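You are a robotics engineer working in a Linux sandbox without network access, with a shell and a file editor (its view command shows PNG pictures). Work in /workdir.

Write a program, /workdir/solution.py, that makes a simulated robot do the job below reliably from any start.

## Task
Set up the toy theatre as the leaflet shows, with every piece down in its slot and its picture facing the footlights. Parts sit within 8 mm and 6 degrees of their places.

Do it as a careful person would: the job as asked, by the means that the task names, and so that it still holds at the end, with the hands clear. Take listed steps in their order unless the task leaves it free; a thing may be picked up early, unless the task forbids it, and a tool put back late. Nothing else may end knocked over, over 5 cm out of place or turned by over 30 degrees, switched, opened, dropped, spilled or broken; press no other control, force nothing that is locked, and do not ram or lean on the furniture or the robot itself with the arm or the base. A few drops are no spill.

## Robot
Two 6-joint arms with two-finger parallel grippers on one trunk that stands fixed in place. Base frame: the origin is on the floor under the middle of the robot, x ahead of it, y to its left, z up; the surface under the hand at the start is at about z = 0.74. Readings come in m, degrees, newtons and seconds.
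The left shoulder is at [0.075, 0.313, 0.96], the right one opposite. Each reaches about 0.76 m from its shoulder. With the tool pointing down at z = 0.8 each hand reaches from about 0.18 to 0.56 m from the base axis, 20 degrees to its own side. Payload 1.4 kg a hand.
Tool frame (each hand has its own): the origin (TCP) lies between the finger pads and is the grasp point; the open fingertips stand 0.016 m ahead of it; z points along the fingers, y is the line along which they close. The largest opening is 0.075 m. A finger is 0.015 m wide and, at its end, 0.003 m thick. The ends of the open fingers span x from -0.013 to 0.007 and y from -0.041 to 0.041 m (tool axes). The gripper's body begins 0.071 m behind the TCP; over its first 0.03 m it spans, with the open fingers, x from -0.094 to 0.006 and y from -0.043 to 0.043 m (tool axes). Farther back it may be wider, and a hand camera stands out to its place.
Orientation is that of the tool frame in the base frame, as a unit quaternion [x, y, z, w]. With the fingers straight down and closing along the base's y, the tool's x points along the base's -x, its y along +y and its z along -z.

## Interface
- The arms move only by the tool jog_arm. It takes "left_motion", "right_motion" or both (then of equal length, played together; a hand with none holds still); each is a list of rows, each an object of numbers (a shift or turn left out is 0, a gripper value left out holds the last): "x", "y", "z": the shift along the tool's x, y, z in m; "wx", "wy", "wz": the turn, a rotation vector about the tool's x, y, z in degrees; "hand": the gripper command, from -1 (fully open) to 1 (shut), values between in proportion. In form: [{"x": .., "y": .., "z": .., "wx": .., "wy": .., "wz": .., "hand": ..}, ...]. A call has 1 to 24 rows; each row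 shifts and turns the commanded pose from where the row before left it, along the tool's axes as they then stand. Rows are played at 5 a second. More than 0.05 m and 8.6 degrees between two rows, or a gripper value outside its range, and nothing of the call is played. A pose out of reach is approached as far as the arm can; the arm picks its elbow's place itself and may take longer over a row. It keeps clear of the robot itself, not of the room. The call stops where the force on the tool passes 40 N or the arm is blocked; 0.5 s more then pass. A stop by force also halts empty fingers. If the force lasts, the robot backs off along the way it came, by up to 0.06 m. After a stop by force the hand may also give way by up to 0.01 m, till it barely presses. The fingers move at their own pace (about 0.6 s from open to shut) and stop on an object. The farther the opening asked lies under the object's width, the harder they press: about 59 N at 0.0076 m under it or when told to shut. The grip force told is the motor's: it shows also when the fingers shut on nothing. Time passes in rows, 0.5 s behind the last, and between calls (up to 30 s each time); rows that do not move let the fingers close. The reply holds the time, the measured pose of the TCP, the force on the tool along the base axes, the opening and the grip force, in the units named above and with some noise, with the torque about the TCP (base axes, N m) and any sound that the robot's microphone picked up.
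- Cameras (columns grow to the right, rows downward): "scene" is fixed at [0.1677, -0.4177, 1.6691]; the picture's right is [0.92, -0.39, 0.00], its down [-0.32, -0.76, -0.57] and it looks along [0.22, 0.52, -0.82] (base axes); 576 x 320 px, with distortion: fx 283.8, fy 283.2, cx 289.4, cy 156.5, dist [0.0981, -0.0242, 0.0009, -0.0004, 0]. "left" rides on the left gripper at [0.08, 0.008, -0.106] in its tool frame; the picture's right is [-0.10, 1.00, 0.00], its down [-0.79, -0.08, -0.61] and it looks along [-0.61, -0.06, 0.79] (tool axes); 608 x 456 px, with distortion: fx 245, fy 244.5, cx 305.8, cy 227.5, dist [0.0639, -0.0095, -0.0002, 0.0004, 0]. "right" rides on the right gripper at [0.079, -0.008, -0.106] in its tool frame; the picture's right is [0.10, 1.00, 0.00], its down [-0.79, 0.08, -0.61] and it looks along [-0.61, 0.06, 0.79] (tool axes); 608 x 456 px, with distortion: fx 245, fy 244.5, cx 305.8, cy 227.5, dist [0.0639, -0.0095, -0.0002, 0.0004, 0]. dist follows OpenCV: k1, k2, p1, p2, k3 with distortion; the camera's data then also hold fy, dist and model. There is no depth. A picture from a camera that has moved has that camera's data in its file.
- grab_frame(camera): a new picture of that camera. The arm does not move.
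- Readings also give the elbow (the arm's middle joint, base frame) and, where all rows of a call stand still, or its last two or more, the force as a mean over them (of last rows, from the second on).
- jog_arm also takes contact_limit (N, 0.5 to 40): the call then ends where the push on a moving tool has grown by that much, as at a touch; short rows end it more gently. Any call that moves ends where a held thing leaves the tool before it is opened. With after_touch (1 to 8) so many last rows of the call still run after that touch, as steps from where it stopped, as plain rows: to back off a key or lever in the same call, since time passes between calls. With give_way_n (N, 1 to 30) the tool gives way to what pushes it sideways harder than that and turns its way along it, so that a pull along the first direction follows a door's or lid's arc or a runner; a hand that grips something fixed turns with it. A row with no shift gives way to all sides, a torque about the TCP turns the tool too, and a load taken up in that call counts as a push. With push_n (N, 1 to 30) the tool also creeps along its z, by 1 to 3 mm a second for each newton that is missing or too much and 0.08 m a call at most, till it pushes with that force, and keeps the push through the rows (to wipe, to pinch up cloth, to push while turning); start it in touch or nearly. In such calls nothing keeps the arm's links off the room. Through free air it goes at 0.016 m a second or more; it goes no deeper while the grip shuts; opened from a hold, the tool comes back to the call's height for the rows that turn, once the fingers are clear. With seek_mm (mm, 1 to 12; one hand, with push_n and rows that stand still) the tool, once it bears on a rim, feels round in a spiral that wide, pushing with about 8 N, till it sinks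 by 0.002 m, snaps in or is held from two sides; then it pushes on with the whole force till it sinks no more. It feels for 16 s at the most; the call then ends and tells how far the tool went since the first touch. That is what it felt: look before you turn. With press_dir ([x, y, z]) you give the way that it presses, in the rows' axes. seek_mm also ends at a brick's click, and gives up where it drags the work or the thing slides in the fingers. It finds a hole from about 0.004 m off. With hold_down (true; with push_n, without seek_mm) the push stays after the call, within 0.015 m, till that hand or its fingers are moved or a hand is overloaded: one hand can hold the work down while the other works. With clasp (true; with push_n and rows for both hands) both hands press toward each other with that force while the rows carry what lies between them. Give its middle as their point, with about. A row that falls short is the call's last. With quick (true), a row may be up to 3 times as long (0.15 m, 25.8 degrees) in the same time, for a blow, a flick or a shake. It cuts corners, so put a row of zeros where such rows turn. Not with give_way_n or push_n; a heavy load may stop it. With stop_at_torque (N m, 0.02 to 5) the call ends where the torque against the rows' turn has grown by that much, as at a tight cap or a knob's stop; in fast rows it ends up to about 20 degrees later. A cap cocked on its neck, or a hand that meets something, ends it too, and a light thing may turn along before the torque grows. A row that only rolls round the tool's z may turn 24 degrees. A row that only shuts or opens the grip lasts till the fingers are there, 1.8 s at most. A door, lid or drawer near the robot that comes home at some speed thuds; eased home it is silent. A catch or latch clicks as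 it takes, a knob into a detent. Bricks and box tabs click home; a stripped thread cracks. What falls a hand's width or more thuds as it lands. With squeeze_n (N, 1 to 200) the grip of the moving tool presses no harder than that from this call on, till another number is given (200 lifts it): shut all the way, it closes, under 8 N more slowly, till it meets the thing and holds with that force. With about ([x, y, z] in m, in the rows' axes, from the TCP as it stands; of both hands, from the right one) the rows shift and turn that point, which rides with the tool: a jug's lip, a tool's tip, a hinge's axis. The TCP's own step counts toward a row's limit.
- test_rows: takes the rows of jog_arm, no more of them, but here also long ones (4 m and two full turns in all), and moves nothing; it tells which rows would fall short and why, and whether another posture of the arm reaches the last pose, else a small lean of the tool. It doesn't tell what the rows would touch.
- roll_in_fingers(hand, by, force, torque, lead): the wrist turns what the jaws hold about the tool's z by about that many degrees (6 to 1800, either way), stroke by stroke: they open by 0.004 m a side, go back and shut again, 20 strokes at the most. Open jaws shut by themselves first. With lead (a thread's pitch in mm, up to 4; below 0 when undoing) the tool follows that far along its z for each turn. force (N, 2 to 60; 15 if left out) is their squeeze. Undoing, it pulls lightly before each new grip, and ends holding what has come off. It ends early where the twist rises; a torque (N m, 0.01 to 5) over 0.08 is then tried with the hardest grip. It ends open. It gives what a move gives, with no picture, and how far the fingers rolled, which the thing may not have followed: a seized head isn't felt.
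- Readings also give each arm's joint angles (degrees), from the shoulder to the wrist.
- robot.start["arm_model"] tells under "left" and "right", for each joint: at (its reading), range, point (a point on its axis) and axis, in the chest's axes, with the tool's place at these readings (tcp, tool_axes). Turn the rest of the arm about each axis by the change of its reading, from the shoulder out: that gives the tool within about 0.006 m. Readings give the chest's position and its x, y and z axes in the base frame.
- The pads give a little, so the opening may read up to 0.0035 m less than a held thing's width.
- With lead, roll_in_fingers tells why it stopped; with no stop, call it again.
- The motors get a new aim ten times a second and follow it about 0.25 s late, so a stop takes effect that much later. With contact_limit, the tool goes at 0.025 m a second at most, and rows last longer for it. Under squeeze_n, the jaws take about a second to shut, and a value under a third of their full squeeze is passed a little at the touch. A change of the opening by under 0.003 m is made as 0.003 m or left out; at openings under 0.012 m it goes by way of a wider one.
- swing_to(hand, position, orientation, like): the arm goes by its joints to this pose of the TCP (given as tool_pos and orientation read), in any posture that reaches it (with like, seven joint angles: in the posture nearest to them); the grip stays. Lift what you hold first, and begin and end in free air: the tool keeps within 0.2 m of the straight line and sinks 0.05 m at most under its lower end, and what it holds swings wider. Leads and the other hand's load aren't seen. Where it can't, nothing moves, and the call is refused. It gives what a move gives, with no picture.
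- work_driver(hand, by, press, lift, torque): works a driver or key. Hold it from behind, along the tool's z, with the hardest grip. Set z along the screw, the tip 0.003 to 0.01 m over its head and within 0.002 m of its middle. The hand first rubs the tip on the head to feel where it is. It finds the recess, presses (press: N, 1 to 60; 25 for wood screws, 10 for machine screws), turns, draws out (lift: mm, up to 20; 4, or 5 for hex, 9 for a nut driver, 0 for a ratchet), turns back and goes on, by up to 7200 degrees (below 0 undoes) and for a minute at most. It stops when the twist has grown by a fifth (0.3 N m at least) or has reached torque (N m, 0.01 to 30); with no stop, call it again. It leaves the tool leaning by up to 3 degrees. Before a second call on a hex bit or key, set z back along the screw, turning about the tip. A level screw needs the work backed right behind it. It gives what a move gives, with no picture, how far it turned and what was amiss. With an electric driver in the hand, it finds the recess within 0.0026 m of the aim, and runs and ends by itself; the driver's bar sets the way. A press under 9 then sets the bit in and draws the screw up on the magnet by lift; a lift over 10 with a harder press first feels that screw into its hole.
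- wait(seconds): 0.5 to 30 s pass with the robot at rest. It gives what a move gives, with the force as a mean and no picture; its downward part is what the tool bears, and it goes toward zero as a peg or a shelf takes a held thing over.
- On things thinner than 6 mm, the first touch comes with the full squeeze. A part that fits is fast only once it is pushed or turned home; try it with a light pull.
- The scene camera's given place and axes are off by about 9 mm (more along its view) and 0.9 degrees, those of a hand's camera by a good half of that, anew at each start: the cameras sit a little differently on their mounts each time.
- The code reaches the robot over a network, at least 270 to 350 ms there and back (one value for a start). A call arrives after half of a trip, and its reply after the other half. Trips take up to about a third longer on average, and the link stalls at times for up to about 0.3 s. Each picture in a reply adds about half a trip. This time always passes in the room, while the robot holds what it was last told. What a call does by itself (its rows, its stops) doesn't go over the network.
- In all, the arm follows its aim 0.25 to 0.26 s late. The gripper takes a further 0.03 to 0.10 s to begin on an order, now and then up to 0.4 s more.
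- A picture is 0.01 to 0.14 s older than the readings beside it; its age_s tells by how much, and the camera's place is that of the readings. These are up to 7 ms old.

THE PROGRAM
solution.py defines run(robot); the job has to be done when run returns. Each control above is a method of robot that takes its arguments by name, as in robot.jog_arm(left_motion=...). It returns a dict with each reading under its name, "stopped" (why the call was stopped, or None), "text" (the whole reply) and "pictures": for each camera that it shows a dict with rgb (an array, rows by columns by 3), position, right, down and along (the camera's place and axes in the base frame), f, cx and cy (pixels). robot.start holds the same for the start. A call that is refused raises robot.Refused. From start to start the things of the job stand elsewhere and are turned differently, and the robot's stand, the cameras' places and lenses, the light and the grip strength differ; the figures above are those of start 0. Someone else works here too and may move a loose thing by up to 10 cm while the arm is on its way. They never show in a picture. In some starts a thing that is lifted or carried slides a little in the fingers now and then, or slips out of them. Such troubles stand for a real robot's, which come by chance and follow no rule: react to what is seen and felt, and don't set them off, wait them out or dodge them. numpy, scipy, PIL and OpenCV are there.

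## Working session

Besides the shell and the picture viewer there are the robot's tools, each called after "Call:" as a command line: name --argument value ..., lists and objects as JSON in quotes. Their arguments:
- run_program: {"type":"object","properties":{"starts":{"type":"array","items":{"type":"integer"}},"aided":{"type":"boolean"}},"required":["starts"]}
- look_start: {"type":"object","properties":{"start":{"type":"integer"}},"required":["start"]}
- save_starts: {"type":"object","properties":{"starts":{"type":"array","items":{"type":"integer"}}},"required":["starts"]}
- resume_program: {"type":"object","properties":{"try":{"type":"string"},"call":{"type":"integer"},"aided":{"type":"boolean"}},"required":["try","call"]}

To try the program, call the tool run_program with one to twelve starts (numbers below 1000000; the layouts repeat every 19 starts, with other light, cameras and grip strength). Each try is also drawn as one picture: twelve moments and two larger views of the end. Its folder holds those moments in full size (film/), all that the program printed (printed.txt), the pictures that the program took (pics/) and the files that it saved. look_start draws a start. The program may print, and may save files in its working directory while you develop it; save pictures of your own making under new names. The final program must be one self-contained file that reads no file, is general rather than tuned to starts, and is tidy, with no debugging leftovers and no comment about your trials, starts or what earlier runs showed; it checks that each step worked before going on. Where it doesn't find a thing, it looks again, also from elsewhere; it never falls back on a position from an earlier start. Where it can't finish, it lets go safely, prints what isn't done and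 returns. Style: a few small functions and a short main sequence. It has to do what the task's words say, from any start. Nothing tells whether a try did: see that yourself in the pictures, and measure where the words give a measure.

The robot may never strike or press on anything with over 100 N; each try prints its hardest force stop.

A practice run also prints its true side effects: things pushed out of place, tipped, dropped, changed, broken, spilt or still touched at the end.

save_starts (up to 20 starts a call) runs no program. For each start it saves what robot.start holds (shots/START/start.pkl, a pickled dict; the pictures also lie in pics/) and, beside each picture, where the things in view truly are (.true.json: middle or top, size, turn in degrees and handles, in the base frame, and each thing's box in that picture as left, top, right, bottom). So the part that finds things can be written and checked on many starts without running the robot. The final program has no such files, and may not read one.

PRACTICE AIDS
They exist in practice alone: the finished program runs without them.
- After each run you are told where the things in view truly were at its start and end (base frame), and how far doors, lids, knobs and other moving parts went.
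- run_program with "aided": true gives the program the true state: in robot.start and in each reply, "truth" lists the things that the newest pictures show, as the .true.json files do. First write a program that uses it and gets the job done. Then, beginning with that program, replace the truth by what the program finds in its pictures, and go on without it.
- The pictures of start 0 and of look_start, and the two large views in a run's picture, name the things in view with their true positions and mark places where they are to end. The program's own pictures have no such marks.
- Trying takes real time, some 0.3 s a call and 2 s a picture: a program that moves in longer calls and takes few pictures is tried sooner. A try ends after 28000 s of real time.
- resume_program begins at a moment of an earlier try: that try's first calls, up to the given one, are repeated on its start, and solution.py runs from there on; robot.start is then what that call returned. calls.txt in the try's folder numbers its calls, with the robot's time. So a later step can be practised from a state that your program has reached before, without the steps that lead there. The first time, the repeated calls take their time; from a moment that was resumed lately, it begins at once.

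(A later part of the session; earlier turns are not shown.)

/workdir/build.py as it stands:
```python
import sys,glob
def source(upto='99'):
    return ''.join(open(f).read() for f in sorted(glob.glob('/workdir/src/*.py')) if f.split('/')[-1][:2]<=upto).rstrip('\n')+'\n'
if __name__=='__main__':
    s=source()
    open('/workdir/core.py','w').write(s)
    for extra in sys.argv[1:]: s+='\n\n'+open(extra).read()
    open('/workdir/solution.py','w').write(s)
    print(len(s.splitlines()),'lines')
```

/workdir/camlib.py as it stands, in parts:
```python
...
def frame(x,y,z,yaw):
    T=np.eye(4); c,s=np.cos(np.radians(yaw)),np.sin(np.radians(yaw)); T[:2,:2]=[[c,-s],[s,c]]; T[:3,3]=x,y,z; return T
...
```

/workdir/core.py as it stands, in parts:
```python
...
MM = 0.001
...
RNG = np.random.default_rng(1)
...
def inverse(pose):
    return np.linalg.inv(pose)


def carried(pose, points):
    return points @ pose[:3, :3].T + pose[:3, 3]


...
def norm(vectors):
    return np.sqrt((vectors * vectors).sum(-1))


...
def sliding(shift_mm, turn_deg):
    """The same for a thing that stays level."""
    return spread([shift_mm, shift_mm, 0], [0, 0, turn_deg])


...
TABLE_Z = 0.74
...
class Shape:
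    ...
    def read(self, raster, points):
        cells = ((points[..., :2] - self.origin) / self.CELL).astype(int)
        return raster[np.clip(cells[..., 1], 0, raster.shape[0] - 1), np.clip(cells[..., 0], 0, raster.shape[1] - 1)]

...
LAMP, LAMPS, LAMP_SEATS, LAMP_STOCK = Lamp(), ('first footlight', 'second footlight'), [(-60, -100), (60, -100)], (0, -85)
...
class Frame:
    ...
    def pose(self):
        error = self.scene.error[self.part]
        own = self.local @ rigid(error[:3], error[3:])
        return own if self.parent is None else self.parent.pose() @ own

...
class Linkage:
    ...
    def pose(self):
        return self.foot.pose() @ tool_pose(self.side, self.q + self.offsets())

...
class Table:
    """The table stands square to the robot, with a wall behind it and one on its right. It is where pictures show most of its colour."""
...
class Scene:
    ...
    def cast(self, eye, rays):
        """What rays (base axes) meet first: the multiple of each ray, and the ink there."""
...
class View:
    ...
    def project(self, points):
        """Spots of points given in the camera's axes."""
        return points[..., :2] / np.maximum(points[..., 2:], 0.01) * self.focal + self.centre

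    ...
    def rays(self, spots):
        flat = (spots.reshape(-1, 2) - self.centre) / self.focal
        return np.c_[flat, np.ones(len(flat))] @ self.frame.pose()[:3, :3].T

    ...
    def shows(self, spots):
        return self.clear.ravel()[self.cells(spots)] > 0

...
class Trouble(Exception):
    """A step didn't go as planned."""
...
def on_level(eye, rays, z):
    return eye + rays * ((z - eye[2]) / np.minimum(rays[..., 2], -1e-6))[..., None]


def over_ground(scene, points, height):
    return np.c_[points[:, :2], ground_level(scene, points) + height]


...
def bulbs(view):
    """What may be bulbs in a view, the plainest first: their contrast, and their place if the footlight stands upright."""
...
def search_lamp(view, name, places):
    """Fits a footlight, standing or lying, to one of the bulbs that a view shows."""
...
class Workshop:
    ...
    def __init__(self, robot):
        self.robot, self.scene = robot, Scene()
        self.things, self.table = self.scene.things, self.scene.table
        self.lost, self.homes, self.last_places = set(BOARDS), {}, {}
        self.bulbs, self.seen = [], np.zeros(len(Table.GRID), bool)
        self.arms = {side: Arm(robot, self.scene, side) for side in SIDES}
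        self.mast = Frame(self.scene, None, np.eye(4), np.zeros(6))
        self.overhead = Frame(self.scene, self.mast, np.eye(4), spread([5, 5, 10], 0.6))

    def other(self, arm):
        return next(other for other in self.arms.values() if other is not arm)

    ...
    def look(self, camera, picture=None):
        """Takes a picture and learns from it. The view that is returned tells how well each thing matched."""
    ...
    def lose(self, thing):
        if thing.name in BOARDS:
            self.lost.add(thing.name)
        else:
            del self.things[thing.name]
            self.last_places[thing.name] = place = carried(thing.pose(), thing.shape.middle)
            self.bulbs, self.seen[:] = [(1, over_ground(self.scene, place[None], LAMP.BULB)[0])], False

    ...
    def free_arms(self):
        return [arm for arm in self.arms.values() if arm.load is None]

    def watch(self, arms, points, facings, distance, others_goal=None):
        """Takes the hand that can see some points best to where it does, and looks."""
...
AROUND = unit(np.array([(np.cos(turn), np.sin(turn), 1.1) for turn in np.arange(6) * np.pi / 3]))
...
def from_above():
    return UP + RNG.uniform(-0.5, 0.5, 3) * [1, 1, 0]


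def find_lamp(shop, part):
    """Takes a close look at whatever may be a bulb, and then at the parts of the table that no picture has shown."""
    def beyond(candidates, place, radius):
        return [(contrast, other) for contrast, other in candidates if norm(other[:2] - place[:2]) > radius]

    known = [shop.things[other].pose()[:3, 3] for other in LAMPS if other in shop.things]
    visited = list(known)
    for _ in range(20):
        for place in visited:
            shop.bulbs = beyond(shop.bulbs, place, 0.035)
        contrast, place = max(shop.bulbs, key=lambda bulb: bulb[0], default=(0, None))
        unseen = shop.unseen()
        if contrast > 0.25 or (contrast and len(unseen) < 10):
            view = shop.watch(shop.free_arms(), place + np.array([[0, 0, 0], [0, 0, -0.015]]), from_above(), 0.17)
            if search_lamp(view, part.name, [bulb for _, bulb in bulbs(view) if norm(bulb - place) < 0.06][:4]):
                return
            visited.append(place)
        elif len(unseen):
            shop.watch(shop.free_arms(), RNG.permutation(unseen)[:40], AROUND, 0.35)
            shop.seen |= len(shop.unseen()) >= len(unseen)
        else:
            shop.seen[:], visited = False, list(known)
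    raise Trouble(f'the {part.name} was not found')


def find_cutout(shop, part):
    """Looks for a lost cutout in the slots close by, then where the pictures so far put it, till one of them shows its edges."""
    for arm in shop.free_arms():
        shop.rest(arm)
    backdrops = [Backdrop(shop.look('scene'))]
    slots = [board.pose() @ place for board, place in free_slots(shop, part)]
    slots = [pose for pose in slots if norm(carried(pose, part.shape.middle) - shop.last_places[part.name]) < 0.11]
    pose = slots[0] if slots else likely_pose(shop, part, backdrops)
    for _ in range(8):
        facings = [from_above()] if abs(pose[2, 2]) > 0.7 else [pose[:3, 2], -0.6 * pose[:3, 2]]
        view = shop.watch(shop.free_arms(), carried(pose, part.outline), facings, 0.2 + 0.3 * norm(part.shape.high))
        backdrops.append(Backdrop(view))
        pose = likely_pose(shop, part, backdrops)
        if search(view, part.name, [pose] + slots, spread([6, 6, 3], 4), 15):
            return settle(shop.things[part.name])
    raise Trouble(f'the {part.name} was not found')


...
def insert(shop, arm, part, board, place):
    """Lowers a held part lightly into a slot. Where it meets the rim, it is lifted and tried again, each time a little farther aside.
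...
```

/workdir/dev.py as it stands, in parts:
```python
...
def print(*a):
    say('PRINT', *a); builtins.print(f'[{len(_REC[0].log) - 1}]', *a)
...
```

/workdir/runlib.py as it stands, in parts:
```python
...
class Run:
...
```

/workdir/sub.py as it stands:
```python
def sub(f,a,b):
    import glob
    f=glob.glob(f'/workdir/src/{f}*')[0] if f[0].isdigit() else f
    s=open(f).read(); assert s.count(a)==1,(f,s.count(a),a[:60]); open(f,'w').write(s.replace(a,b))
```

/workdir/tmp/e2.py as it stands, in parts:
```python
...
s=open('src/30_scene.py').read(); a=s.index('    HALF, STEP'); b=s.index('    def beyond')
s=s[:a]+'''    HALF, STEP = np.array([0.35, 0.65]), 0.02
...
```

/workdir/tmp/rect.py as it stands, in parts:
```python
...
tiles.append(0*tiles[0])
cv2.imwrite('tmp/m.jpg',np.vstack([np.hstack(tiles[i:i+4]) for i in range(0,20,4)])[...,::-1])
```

Call:
run_program --starts '[34,3,8,14,16]'

```text
start 34: the program ran to its end; ended at 1140 s after 449 calls; force stops 0; side effects: none; picture: runs/018_start34/film.png
truly, at the start (base frame, m): theatre stage middle [0.409, 0.156, 0.764], turned -93.0 degrees; blue wave cutout middle [0.36, 0.489, 0.786], turned -78.0 degrees; ship cutout middle [0.356, -0.113, 0.81], turned -103.0 degrees; teal wave cutout middle [0.327, -0.239, 0.775], turned -103.0 degrees; lighthouse cutout middle [0.385, -0.252, 0.829], turned -103.0 degrees; castle cutout middle [0.406, 0.56, 0.826], turned -78.0 degrees; tree cutout middle [0.431, 0.443, 0.834], turned -78.0 degrees; cliff cutout middle [0.413, -0.135, 0.832], turned -103.0 degrees; sky backdrop middle [0.478, 0.514, 0.841], turned -78.0 degrees; theatre arch middle [0.457, -0.207, 0.858], turned -103.0 degrees; brass footlight middle [0.236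, 0.507, 0.749], turned 108.0 degrees; brass footlight middle [0.585, 0.043, 0.76], turned 34.0 degrees; scenery holder middle [0.37, -0.187, 0.756], turned -103.0 degrees; scenery holder middle [0.39, 0.495, 0.756], turned -78.0 degrees
truly, at the end (base frame, m): theatre stage middle [0.409, 0.156, 0.764], turned -93.0 degrees; blue wave cutout middle [0.469, 0.153, 0.802], turned -93.0 degrees; ship cutout middle [0.435, 0.149, 0.826], turned -93.0 degrees; teal wave cutout middle [0.401, 0.155, 0.791], turned -93.0 degrees; lighthouse cutout middle [0.473, 0.24, 0.845], turned -93.0 degrees; castle cutout middle [0.464, 0.064, 0.842], turned -93.0 degrees; tree cutout middle [0.368, 0.057, 0.85], turned -93.0 degrees; cliff cutout middle [0.378, 0.257, 0.848], turned -93.0 degrees; sky backdrop middle [0.505, 0.151, 0.857], turned -93.0 degrees; theatre arch middle [0.337, 0.159, 0.874], turned -93.0 degrees; brass footlight middle [0.312, 0.221, 0.794], turned -69.0 degrees; brass footlight middle [0.306, 0.1, 0.794], turned 100.0 degrees; scenery holder middle [0.39, 0.495, 0.756], turned -78.0 degrees; scenery holder middle [0.369, -0.187, 0.756], turned -103.0 degrees
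[62] first footlight: the second footlight was not found
[108] first footlight: the second footlight was not found
[449] The theatre is set up.
calls 450 robot 1140 real 1261 cpu 227

start 3: the program did not end by itself; ended at 729 s after 285 calls; force stops 0; side effects: theatre lighthouse is still touched; picture: runs/018_start3/film.png
truly, at the start (base frame, m): theatre stage middle [0.496, 0.095, 0.764], turned -4.0 degrees; blue wave cutout middle [0.528, 0.389, 0.786], turned -88.0 degrees; ship cutout middle [0.397, -0.136, 0.81], turned -85.0 degrees; teal wave cutout middle [0.407, -0.264, 0.775], turned -85.0 degrees; lighthouse cutout middle [0.467, -0.259, 0.829], turned -85.0 degrees; castle cutout middle [0.587, 0.45, 0.826], turned -88.0 degrees; tree cutout middle [0.59, 0.33, 0.834], turned -88.0 degrees; cliff cutout middle [0.457, -0.14, 0.832], turned -85.0 degrees; sky backdrop middle [0.648, 0.392, 0.841], turned -88.0 degrees; theatre arch middle [0.522, -0.194, 0.858], turned -85.0 degrees; brass footlight middle [0.315, 0.301, 0.76], turned 94.0 degrees; brass footlight middle [0.318, -0.291, 0.76], turned -179.0 degrees; scenery holder middle [0.432, -0.202, 0.756], turned -85.0 degrees; scenery holder middle [0.558, 0.389, 0.756], turned -88.0 degrees
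truly, at the end (base frame, m): theatre stage middle [0.496, 0.095, 0.764], turned -4.0 degrees; blue wave cutout middle [0.5, 0.155, 0.802], turned -4.0 degrees; ship cutout middle [0.504, 0.121, 0.826], turned -4.0 degrees; teal wave cutout middle [0.496, 0.087, 0.791], turned -4.0 degrees; lighthouse cutout middle [0.413, 0.161, 0.857], turned -4.0 degrees; castle cutout middle [0.588, 0.149, 0.842], turned -5.0 degrees; tree cutout middle [0.537, 0.346, 0.834], turned -101.0 degrees; cliff cutout middle [0.457, -0.14, 0.832], turned -85.0 degrees; sky backdrop middle [0.608, 0.393, 0.841], turned -101.0 degrees; theatre arch middle [0.522, -0.194, 0.858], turned -85.0 degrees; brass footlight middle [0.55, -0.008, 0.794], turned 0.0 degrees; brass footlight middle [0.43, 0.0, 0.794], turned -62.0 degrees; scenery holder middle [0.52, 0.411, 0.756], turned -102.0 degrees; scenery holder middle [0.432, -0.202, 0.756], turned -85.0 degrees; leaflet middle [0.798, 0.126, 0.873], turned -92.0 degrees

start 8: the program ran to its end; ended at 997 s after 386 calls; force stops 0; side effects: none; picture: runs/018_start8/film.png
truly, at the start (base frame, m): theatre stage middle [0.509, 0.148, 0.764], turned -172.0 degrees; blue wave cutout middle [0.381, 0.49, 0.786], turned -88.0 degrees; ship cutout middle [0.385, -0.123, 0.81], turned -90.0 degrees; teal wave cutout middle [0.385, -0.252, 0.775], turned -90.0 degrees; lighthouse cutout middle [0.445, -0.252, 0.829], turned -90.0 degrees; castle cutout middle [0.438, 0.552, 0.826], turned -88.0 degrees; tree cutout middle [0.443, 0.432, 0.834], turned -88.0 degrees; cliff cutout middle [0.445, -0.132, 0.832], turned -90.0 degrees; sky backdrop middle [0.501, 0.495, 0.841], turned -88.0 degrees; theatre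 arch middle [0.505, -0.193, 0.858], turned -90.0 degrees; brass footlight middle [0.294, 0.159, 0.76], turned -9.0 degrees; brass footlight middle [0.601, -0.081, 0.76], turned 166.0 degrees; scenery holder middle [0.415, -0.192, 0.756], turned -90.0 degrees; scenery holder middle [0.411, 0.491, 0.756], turned -88.0 degrees
truly, at the end (base frame, m): theatre stage middle [0.509, 0.148, 0.764], turned -172.0 degrees; blue wave cutout middle [0.517, 0.089, 0.802], turned -172.0 degrees; ship cutout middle [0.506, 0.122, 0.826], turned -172.0 degrees; teal wave cutout middle [0.507, 0.156, 0.791], turned -172.0 degrees; lighthouse cutout middle [0.604, 0.101, 0.845], turned -172.0 degrees; castle cutout middle [0.43, 0.076, 0.842], turned -172.0 degrees; tree cutout middle [0.404, 0.169, 0.85], turned -172.0 degrees; cliff cutout middle [0.602, 0.198, 0.848], turned -172.0 degrees; sky backdrop middle [0.521, 0.053, 0.857], turned -172.0 degrees; theatre arch middle [0.497, 0.222, 0.874], turned -172.0 degrees; brass footlight middle [0.435, 0.239, 0.794], turned -71.0 degrees; brass footlight middle [0.554, 0.256, 0.794], turned 139.0 degrees; scenery holder middle [0.411, 0.491, 0.756], turned -88.0 degrees; scenery holder middle [0.415, -0.192, 0.756], turned -90.0 degrees
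[386] The theatre is set up.
calls 387 robot 997 real 1173 cpu 225

start 14: the program ran to its end; ended at 1017 s after 400 calls; force stops 0; side effects: none; picture: runs/018_start14/film.png
truly, at the start (base frame, m): theatre stage middle [0.41, 0.065, 0.764], turned 176.0 degrees; blue wave cutout middle [0.479, 0.396, 0.786], turned -100.0 degrees; ship cutout middle [0.405, -0.215, 0.81], turned -82.0 degrees; teal wave cutout middle [0.423, -0.343, 0.775], turned -82.0 degrees; lighthouse cutout middle [0.483, -0.334, 0.829], turned -82.0 degrees; castle cutout middle [0.548, 0.445, 0.826], turned -100.0 degrees; tree cutout middle [0.528, 0.327, 0.834], turned -100.0 degrees; cliff cutout middle [0.466, -0.216, 0.832], turned -82.0 degrees; sky backdrop middle [0.597, 0.376, 0.841], turned -100.0 degrees; theatre arch middle [0.534, -0.266, 0.858], turned -82.0 degrees; brass footlight middle [0.32, 0.291, 0.76], turned -70.0 degrees; brass footlight middle [0.65, -0.228, 0.76], turned 12.0 degrees; scenery holder middle [0.508, 0.391, 0.756], turned -100.0 degrees; scenery holder middle [0.445, -0.279, 0.756], turned -82.0 degrees
truly, at the end (base frame, m): theatre stage middle [0.41, 0.065, 0.764], turned 176.0 degrees; blue wave cutout middle [0.406, 0.006, 0.802], turned 176.0 degrees; ship cutout middle [0.402, 0.04, 0.826], turned 176.0 degrees; teal wave cutout middle [0.412, 0.074, 0.791], turned 176.0 degrees; lighthouse cutout middle [0.493, -0.001, 0.845], turned 175.0 degrees; castle cutout middle [0.317, 0.013, 0.842], turned 176.0 degrees; tree cutout middle [0.313, 0.109, 0.85], turned 175.0 degrees; cliff cutout middle [0.513, 0.093, 0.848], turned 176.0 degrees; sky backdrop middle [0.402, -0.03, 0.857], turned 176.0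 degrees; theatre arch middle [0.416, 0.134, 0.874], turned 176.0 degrees; brass footlight middle [0.358, 0.17, 0.794], turned -15.0 degrees; brass footlight middle [0.477, 0.16, 0.794], turned 108.0 degrees; scenery holder middle [0.46, 0.397, 0.756], turned -100.0 degrees; scenery holder middle [0.399, -0.268, 0.756], turned -69.0 degrees
[400] The theatre is set up.
calls 401 robot 1016 real 1233 cpu 253

start 16: the program ran to its end; ended at 838 s after 340 calls; force stops 0; side effects: none; picture: runs/018_start16/film.png
truly, at the start (base frame, m): theatre stage middle [0.437, 0.059, 0.764], turned -87.0 degrees; blue wave cutout middle [0.357, 0.379, 0.786], turned -75.0 degrees; ship cutout middle [0.309, -0.236, 0.81], turned -81.0 degrees; teal wave cutout middle [0.33, -0.364, 0.775], turned -81.0 degrees; lighthouse cutout middle [0.39, -0.354, 0.829], turned -81.0 degrees; castle cutout middle [0.399, 0.452, 0.826], turned -75.0 degrees; tree cutout middle [0.431, 0.337, 0.834], turned -75.0 degrees; cliff cutout middle [0.37, -0.235, 0.832], turned -81.0 degrees; sky backdrop middle [0.473, 0.41, 0.841], turned -75.0 degrees; theatre arch middle [0.439, -0.285, 0.858], turned -81.0 degrees; brass footlight middle [0.336, 0.526, 0.76], turned -162.0 degrees; brass footlight middle [0.52, -0.224, 0.76], turned -34.0 degrees; scenery holder middle [0.386, 0.387, 0.756], turned -75.0 degrees; scenery holder middle [0.35, -0.299, 0.756], turned -81.0 degrees
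truly, at the end (base frame, m): theatre stage middle [0.437, 0.059, 0.764], turned -87.0 degrees; blue wave cutout middle [0.497, 0.062, 0.802], turned -87.0 degrees; ship cutout middle [0.463, 0.055, 0.826], turned -87.0 degrees; teal wave cutout middle [0.429, 0.059, 0.791], turned -87.0 degrees; lighthouse cutout middle [0.492, 0.149, 0.845], turned -87.0 degrees; castle cutout middle [0.501, -0.026, 0.842], turned -87.0 degrees; tree cutout middle [0.406, -0.042, 0.85], turned -87.0 degrees; cliff cutout middle [0.396, 0.157, 0.848], turned -87.0 degrees; sky backdrop middle [0.533, 0.064, 0.857], turned -87.0 degrees; theatre arch middle [0.365, 0.056, 0.874], turned -87.0 degrees; brass footlight middle [0.334, 0.115, 0.794], turned -21.0 degrees; brass footlight middle [0.34, -0.006, 0.794], turned 0.0 degrees; scenery holder middle [0.35, -0.299, 0.756], turned -81.0 degrees; scenery holder middle [0.386, 0.387, 0.756], turned -75.0 degrees
[340] The theatre is set up.
calls 341 robot 838 real 988 cpu 165
```

```bash
cd /workdir; tail -14 runs/018_start3/dev.txt | cut -c1-220; echo; cat runs/018_start3/printed.txt | tail; tail -3 runs/018_start3/calls.txt; ls -lt --time-style=full-iso runs/018_start3 | head -8; for s in 34 8 14 16; do ls -l --time-style=full-iso runs/018_start$s/dev.txt runs/018_start$s/solution.py; done
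```

```text
[262 660s]   grip [-4. 96.  0.] z [ 0.64 -0.77  0.  ] y [-0. -0. -1.]
[262 660s] GRASP  left lighthouse 291 [0. 0. 0.]
[269 684s] look left right h:0.83 
[271 687s] look left right h:0.94 
[272 690s]   line left miss [-1.  -1.8  3.1] [-0.1 -0.2  0.1] F [-1.7, 3.6, 0.9]
[273 692s]   got [-2.9  0.  -0.4  0.  -0.3  0. ] gap 0.0045
[273 692s] HOLD left lighthouse [-2. 98.  0.]
[274 695s]   line left miss [ 2.   1.  -0.9] [0.  0.1 0.2] F [0.0, 0.1, -2.5]
[274 695s] INSERT  left lighthouse stage [-88.  60.   0.]
[276 702s] look left right h:1.00 left ho:0.93 stage:0.89 leaflet:0.70  grip[0. 0. 0. 0. 0. 0.] seat[-24.   59.5   3.4  -0.6  -0.1   0.4]
[280 720s] look right stage:0.82 blue wa:0.59 ship:0.47 left ho:0.82 lightho:0.78  grip[ 1.4 -0.1 -0.7  0.2  0.  -0.1] seat[-22.4  59.9   2.6  -0.3  -0.2   0.4]
[282 724s] look left left ho:0.93 stage:0.90 right h:1.00 leaflet:0.84  grip[ 1.4 -0.1 -0.7  0.2  0.  -0.2] seat[-2.7 31.  -0.1  0.2 -0.1 -0.7]
[283 726s]   line left miss [ 1.3  1.1 -1.9] [-0.4  0.1  0.1] F [-3.4, -0.2, 0.9]
[284 726s] look right stage:0.83 blue wa:0.63 ship:0.53 left ho:0.75 lightho:0.82  grip[ 1.3 -0.2 -0.1  0.3 -0.4 -0.3] seat[-0.8 25.2 -2.9  0.6  0.2 -0.6]

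283 726.2 s jog_arm
284 726.6 s grab_frame
285 729.2 s jog_arm
total 9352
drwxr-xr-x 2 agent agent    4096 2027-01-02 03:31:12.358749299 +0000 film
-rw-r--r-- 1 agent agent   83303 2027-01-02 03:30:26.329644959 +0000 v284_right.jpg
-rw-r--r-- 1 agent agent   24080 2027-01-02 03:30:26.314747616 +0000 dev.txt
drwxr-xr-x 2 agent agent   12288 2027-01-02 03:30:25.843583418 +0000 pics
-rw-r--r-- 1 agent agent   85616 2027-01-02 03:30:21.254747431 +0000 v282_left.jpg
-rw-r--r-- 1 agent agent   84982 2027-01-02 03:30:13.894747162 +0000 v280_right.jpg
-rw-r--r-- 1 agent agent   92092 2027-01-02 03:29:45.834746136 +0000 v276_left.jpg
-rw-r--r-- 1 agent agent  34693 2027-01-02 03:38:17.230764828 +0000 runs/018_start34/dev.txt
-rw-r--r-- 1 agent agent 122683 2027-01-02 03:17:12.144733896 +0000 runs/018_start34/solution.py
-rw-r--r-- 1 agent agent  33115 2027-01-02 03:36:33.322761030 +0000 runs/018_start8/dev.txt
-rw-r--r-- 1 agent agent 122683 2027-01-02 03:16:58.050099937 +0000 runs/018_start8/solution.py
-rw-r--r-- 1 agent agent  35310 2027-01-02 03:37:33.814763241 +0000 runs/018_start14/dev.txt
-rw-r--r-- 1 agent agent 122683 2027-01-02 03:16:58.732174996 +0000 runs/018_start14/solution.py
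-rw-r--r-- 1 agent agent  29719 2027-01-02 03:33:26.215591327 +0000 runs/018_start16/dev.txt
-rw-r--r-- 1 agent agent 122683 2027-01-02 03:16:57.059446916 +0000 runs/018_start16/solution.py
```

```bash
cd /workdir && cat > tmp/b1.py <<'E'
import sys; sys.path.insert(0,'/workdir')
import core, numpy as np, cv2
np.set_printoptions(precision=3,suppress=True,linewidth=200)
from core import *
from runlib import Run
R=Run(sys.argv[1]); P=np.array([float(sys.argv[2]),float(sys.argv[3]),TABLE_Z+.033]); tiles=[]
for i,c in sorted(R.snaps):
    if i>int(sys.argv[4]): break
    shop,cam,pic=R.shop(i,vars(core),c); v=shop.look(cam,pic)
    loc=carried(inverse(v.frame.pose()),P[None]); s=v.project(loc)[0]
    B=bulbs(v); near=[(round(float(k),2),int(norm(p-P)*1000)) for k,p in B if norm(p[:2]-P[:2])<.04]
    inside=loc[0,2]>0.03 and v.shows(s[None])[0]
    eye=v.frame.pose()[:3,3]; hid=shop.scene.cast(eye,(P-eye)[None])[0][0]<1
    print(i,cam,'in' if inside else '--','hidden' if hid and inside else '','d %.2f'%loc[0,2],near,'others',[(round(float(k),2),*np.round(p[:2],2).tolist()) for k,p in B[:3]],len(B))
    if inside and not hid:
        t=cv2.getRectSubPix(np.uint8(v.rgb),(60,60),tuple(map(float,s))); t=cv2.resize(t,(180,180),interpolation=cv2.INTER_CUBIC); cv2.putText(t,str(i),(3,15),0,.6,(255,0,255),2); tiles.append(t)
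tiles+=[np.zeros_like(tiles[0])]*(-len(tiles)%8)
cv2.imwrite('tmp/m.jpg',np.vstack([np.hstack(tiles[i:i+8]) for i in range(0,len(tiles),8)])[...,::-1])
E
python3 tmp/b1.py 018_start34 0.585 0.043 110 | cut -c1-170
```

```text
0 left in  d 0.59 [(0.26, 8), (0.25, 8)] others [(0.47, 0.22, 0.5), (0.39, 0.22, 0.5), (0.26, 0.58, 0.04)] 5
0 right --  d 0.42 [] others [] 0
0 scene in  d 1.94 [(0.29, 7)] others [(0.4, 0.22, 0.52), (0.29, 0.58, 0.05), (0.2, 0.23, 0.53)] 3
2 left in  d 0.60 [] others [] 0
4 left in  d 0.37 [(0.46, 2), (0.33, 2)] others [(0.46, 0.58, 0.04), (0.33, 0.58, 0.04), (0.26, 0.23, 0.49)] 4
6 left --  d 0.61 [] others [] 0
9 right --  d 0.60 [] others [(0.15, 0.3, 0.29), (0.15, 0.3, 0.29)] 2
11 right --  d 0.31 [] others [] 0
13 right --  d 0.63 [] others [(0.18, 0.44, -0.34)] 1
16 left --  d -0.14 [] others [(0.45, 0.22, 0.5), (0.14, 0.23, 0.5)] 2
19 left in  d 0.15 [] others [] 0
21 right in  d 0.44 [(0.19, 10), (0.13, 10)] others [(0.25, 0.75, -0.07), (0.19, 0.74, -0.07), (0.19, 0.58, 0.05)] 6
23 left --  d 0.01 [] others [] 0
25 right in hidden d 0.53 [] others [(0.15, 0.41, -0.07), (0.15, 0.41, -0.1)] 2
28 left --  d 0.04 [] others [] 0
30 right --  d 0.07 [] others [] 0
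32 right --  d -0.02 [] others [] 0
35 left --  d 0.31 [] others [] 0
37 left --  d 0.21 [] others [(0.16, 0.5, -0.08)] 1
39 left in  d 0.24 [(0.33, 1), (0.32, 1)] others [(0.33, 0.58, 0.04), (0.32, 0.58, 0.04), (0.2, 0.5, -0.08)] 7
42 left in  d 0.12 [(0.44, 3)] others [(0.44, 0.58, 0.04)] 1
45 right --  d 0.05 [] others [(0.16, 0.34, -0.31), (0.16, 0.36, -0.29)] 2
47 right --  d 0.01 [] others [] 0
49 left in  d 0.12 [] others [] 0
51 left in  d 0.29 [(0.52, 3), (0.39, 3)] others [(0.52, 0.58, 0.04), (0.39, 0.58, 0.04)] 2
53 left --  d 0.42 [] others [(0.2, 0.25, 0.5), (0.14, 0.26, 0.5)] 2
56 right in  d 0.43 [] others [(0.17, 0.73, -0.02)] 1
59 left --  d 0.08 [] others [(0.2, 0.25, 0.47), (0.14, 0.25, 0.48)] 2
62 left --  d 0.16 [] others [] 0
64 right --  d 0.58 [] others [] 0
67 right in  d 0.14 [(0.25, 8)] others [(0.25, 0.58, 0.05)] 1
69 left --  d 0.23 [] others [(0.21, 0.25, 0.5)] 1
73 left in  d 0.49 [(0.33, 3), (0.28, 4)] others [(0.33, 0.58, 0.04), (0.28, 0.59, 0.04), (0.17, 0.17, 0.15)] 5
76 right in  d 0.15 [] others [] 0
79 left in  d 0.27 [(0.23, 6), (0.2, 4)] others [(0.23, 0.58, 0.04), (0.2, 0.58, 0.04)] 2
81 right --  d 0.18 [] others [] 0
84 left --  d -0.27 [] others [] 0
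86 left --  d -0.11 [] others [(0.16, 0.24, 0.5)] 1
88 left --  d 0.28 [] others [] 0
90 right --  d 0.08 [] others [] 0
92 left in  d 0.50 [] others [] 0
94 right --  d 0.02 [] others [] 0
96 left in  d 0.58 [(0.18, 5)] others [(0.18, 0.58, 0.04)] 1
98 left --  d 0.10 [] others [] 0
101 right --  d 0.52 [] others [(0.15, 0.24, 0.48), (0.15, 0.26, 0.6)] 2
103 right --  d 0.59 [] others [(0.14, 0.43, -0.34)] 1
106 left --  d 0.52 [] others [(0.34, 0.22, 0.52), (0.2, 0.21, 0.52), (0.18, 0.31, 0.35)] 4
108 right in  d 0.29 [(0.41, 2), (0.41, 2)] others [(0.41, 0.58, 0.04), (0.41, 0.58, 0.04), (0.17, 0.5, -0.08)] 4
110 right in  d 0.16 [(0.25, 5), (0.24, 4)] others [(0.25, 0.58, 0.05), (0.24, 0.58, 0.05)] 2
```

View /workdir/tmp/m.jpg

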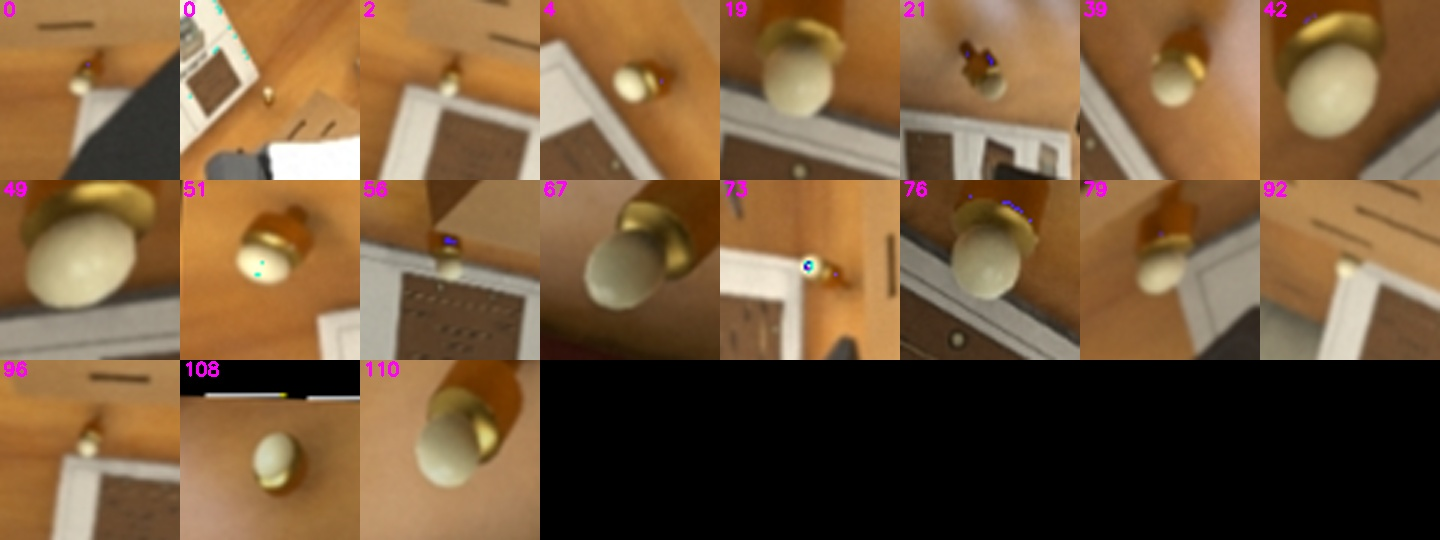

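```bash
cd /workdir && python3 - <<'E'
from sub import sub
s=open('src/85_finding.py').read()
a=s.index('def find_lamp'); b=s.index('def find_cutout')
s=s[:a]+'''def find_lamp(shop, part):
    """Takes a close look at whatever may be a bulb, and then at the parts of the table that no picture has shown."""
    def promise(contrast, place):
        return contrast * 0.6 ** sum(norm(place[:2] - other[:2]) < 0.035 for other in shop.visited)

    known = [shop.things[other].pose()[:2, 3] for other in LAMPS if other in shop.things]
    for _ in range(20):
        options = [(promise(contrast, place), place) for contrast, place in shop.bulbs if all(norm(place[:2] - other) > 0.035 for other in known)]
        worth, place = max(options, key=lambda option: option[0], default=(0, None))
        unseen = shop.unseen()
        if worth > (0.25 if len(unseen) >= 10 else 0.15):
            view = shop.watch(shop.free_arms(), place + np.array([[0, 0, 0], [0, 0, -0.015]]), from_above(), 0.17)
            if search_lamp(view, part.name, [place] + [bulb for _, bulb in bulbs(view) if norm(bulb - place) < 0.06][:4]):
                return
            shop.visited.append(place)
        elif len(unseen):
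            shop.watch(shop.free_arms(), RNG.permutation(unseen)[:40], AROUND, 0.35)
            shop.seen |= len(shop.unseen()) >= len(unseen)
        else:
            shop.seen[:] = False
            del shop.visited[::2]
    raise Trouble(f'the {part.name} was not found')


'''+s[b:]
open('src/85_finding.py','w').write(s)
sub('70','''        self.bulbs, self.seen = [], np.zeros(len(Table.GRID), bool)''','''        self.bulbs, self.visited, self.seen = [], [], np.zeros(len(Table.GRID), bool)''')
sub('70','''            self.bulbs, self.seen[:] = [(1, over_ground(self.scene, place[None], LAMP.BULB)[0])], False''','''            self.bulbs, self.visited, self.seen[:] = [(0.4, over_ground(self.scene, place[None], LAMP.BULB)[0])], [], False''')
E
python3 build.py dev.py; cat > tmp/b2.py <<'E'
import sys; sys.path.insert(0,'/workdir')
import core, numpy as np, time
np.set_printoptions(precision=1,suppress=True,linewidth=200)
from core import *
from runlib import Run
R=Run('018_start34'); P=np.array([.585,.043,TABLE_Z+.033]); r=np.random.default_rng(0)
for i in (19,49,76,42,67):
    out=[]
    for off in (0,3,5,8,12):
        shop,cam,pic=R.shop(i,vars(core)); v=shop.look(cam,pic); a=r.uniform(0,6.3)
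        ok=search_lamp(v,LAMPS[1],[P+off*MM*np.array([np.cos(a),np.sin(a),0])])
        t=shop.things.get(LAMPS[1]); out.append((off,ok and ((carried(t.pose(),np.array([0,LAMP.BULB,0]))-P)*1000).round().tolist()))
    print(i,out)
# false places
n=0
for i in (30,32,35,37,45,47,86,88,90):
    shop,cam,pic=R.shop(i,vars(core)); v=shop.look(cam,pic); cam=v.frame.pose()
    for k in range(4):
        ray=v.rays(np.array([[r.uniform(150,450),r.uniform(40,200)]])); p=on_level(cam[:3,3],ray,TABLE_Z+.033)[0]
        if search_lamp(v,LAMPS[1],[p]): print('FALSE',i,p*1000); n+=1; del shop.things[LAMPS[1]]
print('false',n)
E
python3 tmp/b2.py
```

```text
2382 lines
19 [(0, [-0.0, -1.0, -0.0]), (3, [-0.0, 1.0, -0.0]), (5, [3.0, 0.0, -0.0]), (8, [5.0, 0.0, -0.0]), (12, [2.0, -8.0, -0.0])]
49 [(0, [-1.0, -0.0, -0.0]), (3, [-2.0, -2.0, -0.0]), (5, [-2.0, -3.0, -0.0]), (8, [-6.0, -2.0, 0.0]), (12, [5.0, -2.0, -0.0])]
76 [(0, [-0.0, -1.0, -0.0]), (3, [1.0, -0.0, -0.0]), (5, [1.0, -2.0, -0.0]), (8, [5.0, 1.0, -0.0]), (12, [-3.0, -8.0, 0.0])]
42 [(0, [-1.0, -0.0, -0.0]), (3, [0.0, -1.0, -0.0]), (5, [-4.0, -2.0, 0.0]), (8, [-1.0, 4.0, 0.0]), (12, [-7.0, 2.0, 0.0])]
67 [(0, [-0.0, 1.0, 0.0]), (3, [1.0, 2.0, 0.0]), (5, [-2.0, -2.0, 0.0]), (8, [-4.0, -4.0, 0.0]), (12, [-6.0, -5.0, 0.0])]
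false 0
```

```bash
cd /workdir && python3 - <<'E'
from sub import sub
sub('70','sliding(1.5, 8), 8.5, 300)','sliding(3, 8), 8.5, 400)')
E
python3 build.py dev.py; cat >> tmp/b2.py <<'E'
shop,cam,pic=R.shop(16,vars(core)); v=shop.look(cam,pic); print(search_lamp(v,LAMPS[0],[b for _,b in bulbs(v)][:2]),shop.things[LAMPS[0]].pose()[:3,[1,3]].T*1000)
E
python3 tmp/b2.py; cat > tmp/mon.sh <<'E'
while true; do echo "$(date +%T) $(free -m | awk '/Mem/{print $3,$7}') $(ps -eo rss,comm --sort=-rss | awk 'NR>1&&NR<9{printf "%d:%s ",$1/1024,$2}')"; sleep 5; done
E
nohup sh tmp/mon.sh > tmp/mon.txt 2>&1 &
```

```text
2382 lines
19 [(0, [-1.0, -2.0, -0.0]), (3, [-1.0, -1.0, -0.0]), (5, [1.0, -1.0, -0.0]), (8, [2.0, -1.0, -0.0]), (12, [-0.0, -5.0, -0.0])]
49 [(0, [-2.0, -1.0, -0.0]), (3, [-2.0, -1.0, -0.0]), (5, [-2.0, -2.0, -0.0]), (8, [-4.0, -2.0, 0.0]), (12, [1.0, -1.0, -0.0])]
76 [(0, [-1.0, -1.0, -0.0]), (3, [-0.0, -1.0, -0.0]), (5, [-0.0, -2.0, -0.0]), (8, [2.0, 0.0, -0.0]), (12, [-3.0, -5.0, 0.0])]
42 [(0, [-2.0, -1.0, -0.0]), (3, [-1.0, -1.0, -0.0]), (5, [-3.0, -2.0, 0.0]), (8, [-2.0, 1.0, 0.0]), (12, [-4.0, -0.0, 0.0])]
67 [(0, [-0.0, 1.0, -0.0]), (3, [1.0, 2.0, -0.0]), (5, [-1.0, -1.0, 0.0]), (8, [-2.0, -1.0, 0.0]), (12, [-4.0, -2.0, 0.0])]
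false 0
True [[-963.9 -266.3   -0. ]
 [ 241.4  509.   749. ]]
```

```bash
cd /workdir && ls && wc -l solution.py && pgrep -af mon.sh; tail -3 tmp/mon.txt; free -m
```

```text
an10.py
an3.py
an4.py
an5.py
an6.py
an7.py
an8.py
an9.py
ba_stage.py
base.py
build.py
camlib.py
core.py
dev.py
dev_an.py
exp1.py
exp2.py
exp3.py
exp4.py
exphead.py
explore1.py
explore2.py
explore3.py
fingers_fit.py
lg.py
m4.py
mock.py
mont.py
oracle.py
outl.py
pics
reach.py
replay.py
runlib.py
runs
shots
solution.py
src
start0
sub.py
summ.py
t_feas.py
t_fing.py
t_glob.py
t_leaf.py
t_vis1.py
tmp
truthlib.py
viz.py
2382 solution.py
17349 sh tmp/mon.sh
03:44:07 363 3620 21:python3.13 14:process_api 4:sh 3:ps 3:bash 3:awk 1:sh 
03:44:12 361 3623 21:python3.13 14:process_api 4:sh 3:ps 3:bash 3:awk 1:sh 
03:44:17 361 3622 21:python3.13 14:process_api 4:sh 3:ps 3:bash 3:awk 1:sh 
               total        used        free      shared  buff/cache   available
Mem:            3984         362        3312          13         538        3622
Swap:              0           0           0
```

```bash
cd /workdir && python3 build.py dev.py && cat dev.py | head -120
```

```text
2382 lines
import pickle, time as _time, os, traceback, builtins
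np.set_printoptions(linewidth=200, suppress=True, precision=2)
class Recorder:
    def __init__(self, robot):
        self.robot, self.start, self.Refused, self.log, self.t = robot, robot.start, robot.Refused, [('start', {}, self.strip(robot.start))], 0
    def strip(self, r):
        return dict(r, pictures={c: {k: v for k, v in p.items() if k != 'rgb'} for c, p in r.get('pictures', {}).items()})
    def __getattr__(self, name):
        def call(**kw):
            try: r = getattr(self.robot, name)(**kw)
            except self.robot.Refused as e:
                self.log.append((name, kw, dict(refused=str(e)))); raise
            self.log.append((name, kw, self.strip(r))); self.t = r.get('time_s', self.t)
            odd = [l for l in r.get('text', '').splitlines() if not l.startswith(('time_s', 'left_', 'right_', 'chest', 'left joints', 'right joints', 'stops so far', 'picture', 'taken', 'head pan'))]
            if odd: say('!!', ' | '.join(odd)[:400])
            return r
        return call
    def save(self): pickle.dump(self.log, open('log.pkl', 'wb')); pickle.dump((_SNAPS, _MOVES), open('snaps.pkl', 'wb'))
def overlay(view, name):
    im = cv2.resize(np.uint8(np.clip(view.rgb * (0.7 + 0.3 * view.clear[..., None]), 0, 255)), None, fx=1.5, fy=1.5, interpolation=cv2.INTER_CUBIC)
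    for spots, good in view.__dict__.get('fits', []):
        for s, g in zip(spots, good):
            cv2.circle(im, (int((s[0] + .5) * 24 - 8), int((s[1] + .5) * 24 - 8)), 10, (0, 255, 0) if g else (255, 0, 255), -1, cv2.LINE_AA, 4)
    cv2.imwrite(name, im[..., ::-1], [cv2.IMWRITE_JPEG_QUALITY, 85])
_accept = View.accept
def _logged_accept(self, fit):
    _accept(self, fit); self.__dict__.setdefault('fits', []).append((self.project(fit.edges.points()), fit.good))
View.accept = _logged_accept
_look = Workshop.look
class _Pickler(pickle.Pickler):
    def persistent_id(self, x):
        if isinstance(x, Recorder): return 'robot'
        if isinstance(x, (Shape, Lamp)): return next(n for n, s in SHAPES.items() if s is x)
        if isinstance(x, type) and x.__name__ in ('Workshop', 'Scene', 'Frame', 'Linkage', 'Arm', 'Servo', 'Table'): return 'class ' + x.__name__
        if isinstance(x, dict) and x.get("pictures") and any("rgb" in p for p in x["pictures"].values()): return ('reading', Recorder.strip(None, x))
def snapshot(shop, name):
    import io, zlib
    f = io.BytesIO(); _Pickler(f).dump(shop); _SNAPS[name] = zlib.compress(f.getvalue(), 1)
_SNAPS = {}
def _logged_look(self, camera, *a, **k):
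    snapshot(self, (len(self.robot.log) - (1 if a else 0), camera))
    view = _look(self, camera, *a, **k); n = len(self.robot.log) - 1
    loads = {a.load for a in self.arms.values()}
    say(f'look {camera}', ' '.join(f'{m.name[:7]}:{f:.2f}' for m, f in view.shares.items() if m.parent is None or m in loads or f < .65), 'LOST' * bool(self.lost), *self.lost,
        *[f'grip{mmdeg(twist_between(_GRIP[0], inverse(t.local)))}' for t in loads if t and _GRIP], *[f'seat{where(self)}' for t in loads if t and _PART])
    if hasattr(view, 'rgb'): overlay(view, f'v{n:03d}_{camera}.jpg')
    return view
Workshop.look = _logged_look
_REC, _GRIP, _PART = [], [], []
def where(shop):
    part, board, place = _PART; return mmdeg(twist_between(board.pose() @ place, shop.things[part.name].pose()))
def say(*a):
    r = _REC[0]
    with open('dev.txt', 'a') as f: builtins.print(f'[{len(r.log) - 1} {r.t:.0f}s]', *a, file=f)
def print(*a):
    say('PRINT', *a); builtins.print(f'[{len(_REC[0].log) - 1}]', *a)
def mmdeg(t): return np.round(t / spread(1, 1), 1)
def _brief(x):
    if isinstance(x, Arm): return x.side
    if isinstance(x, (Part, Frame)): return x.name
    if isinstance(x, np.ndarray) and x.shape == (4, 4): return f'{np.round(x[:3, 3] * 1000)}'
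    if isinstance(x, np.ndarray) and x.shape == (2,): return f'{np.round(x * 1000, 1)}'
    if isinstance(x, tuple): return '(' + ' '.join(map(_brief, x)) + ')'
    if isinstance(x, (float, np.floating)): return f'{x:.3g}'
    if isinstance(x, (str, int, np.integer, bool, np.bool_)): return str(x)
    return '-' if x is None else ''
def _trace(name, result=False):
    f = globals()[name]
    def g(*a, **k):
        if name == 'insert': _PART[:] = a[2:5]
        if name in ('take', 'hand_over', 'lay_down'): _PART[:] = []
        if name == 'hold': _GRIP[:] = [a[2]]
        if name == 'grasp': G = a[2].grips[a[3]]; say('  grip', np.round(G[:3, 3] * 1000), 'z', G[:3, 2], 'y', G[:3, 1])
        if not result: say(name.upper(), *map(_brief, a))
        t = _time.process_time(); out = f(*a, **k)
        if name == 'grasp': say('  got', mmdeg(twist_between(G, out)), 'gap', a[1].gap)
        if result and (out is not None or name != 'better_place'): say(' ', name, *map(_brief, a), '->', _brief(out), f'cpu {_time.process_time() - t:.1f}')
        return out
    globals()[name] = g
for _n in ('take', 'hand_over', 'lay_down', 'insert', 'slide', 'find_lamp', 'find_cutout', 'finish', 'grasp', 'hold', 'check_slot'): _trace(_n)
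for _n in ('first_grip', 'better_place', 'search_lamp', 'off_place', 'likely_pose'): _trace(_n, True)
_line = Arm.line
def _logged_line(self, goals, *a, **k):
    _line(self, goals, *a, **k); e = np.reshape(goals, (-1, 4, 4))[-1]
    say('  line', self.side, 'miss', np.round((self.pose()[:3, 3] - e[:3, 3]) * 1000, 1), mmdeg(twist_between(e, self.pose()))[3:], 'F', self.reading.get(self.side + '_force'))
Arm.line = _logged_line
_follow, _MOVES = Arm.follow, []
def _logged_follow(self, postures, free=True, **k):
    m = dict(side=self.side, q0=self.q, aim0=self.aim, postures=np.array(postures), free=free, servo=self.servo.values.copy(), load=self.load and self.load.name)
    _follow(self, postures, free, **k); _MOVES.append(dict(m, n=len(self.robot.log) - 1, q=self.q, aim=self.aim))
Arm.follow = _logged_follow
def recorded(body):
    def run(robot):
        rec = Recorder(robot); _REC[:] = [rec]; t = _time.time()
        try: body(rec)
        except Exception: say(traceback.format_exc()); builtins.print(traceback.format_exc()[-900:])
        rec.save(); builtins.print('calls', len(rec.log), 'robot', round(rec.t), 'real', round(_time.time() - t), 'cpu', round(_time.process_time()))
    return run
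run = recorded(run)
```

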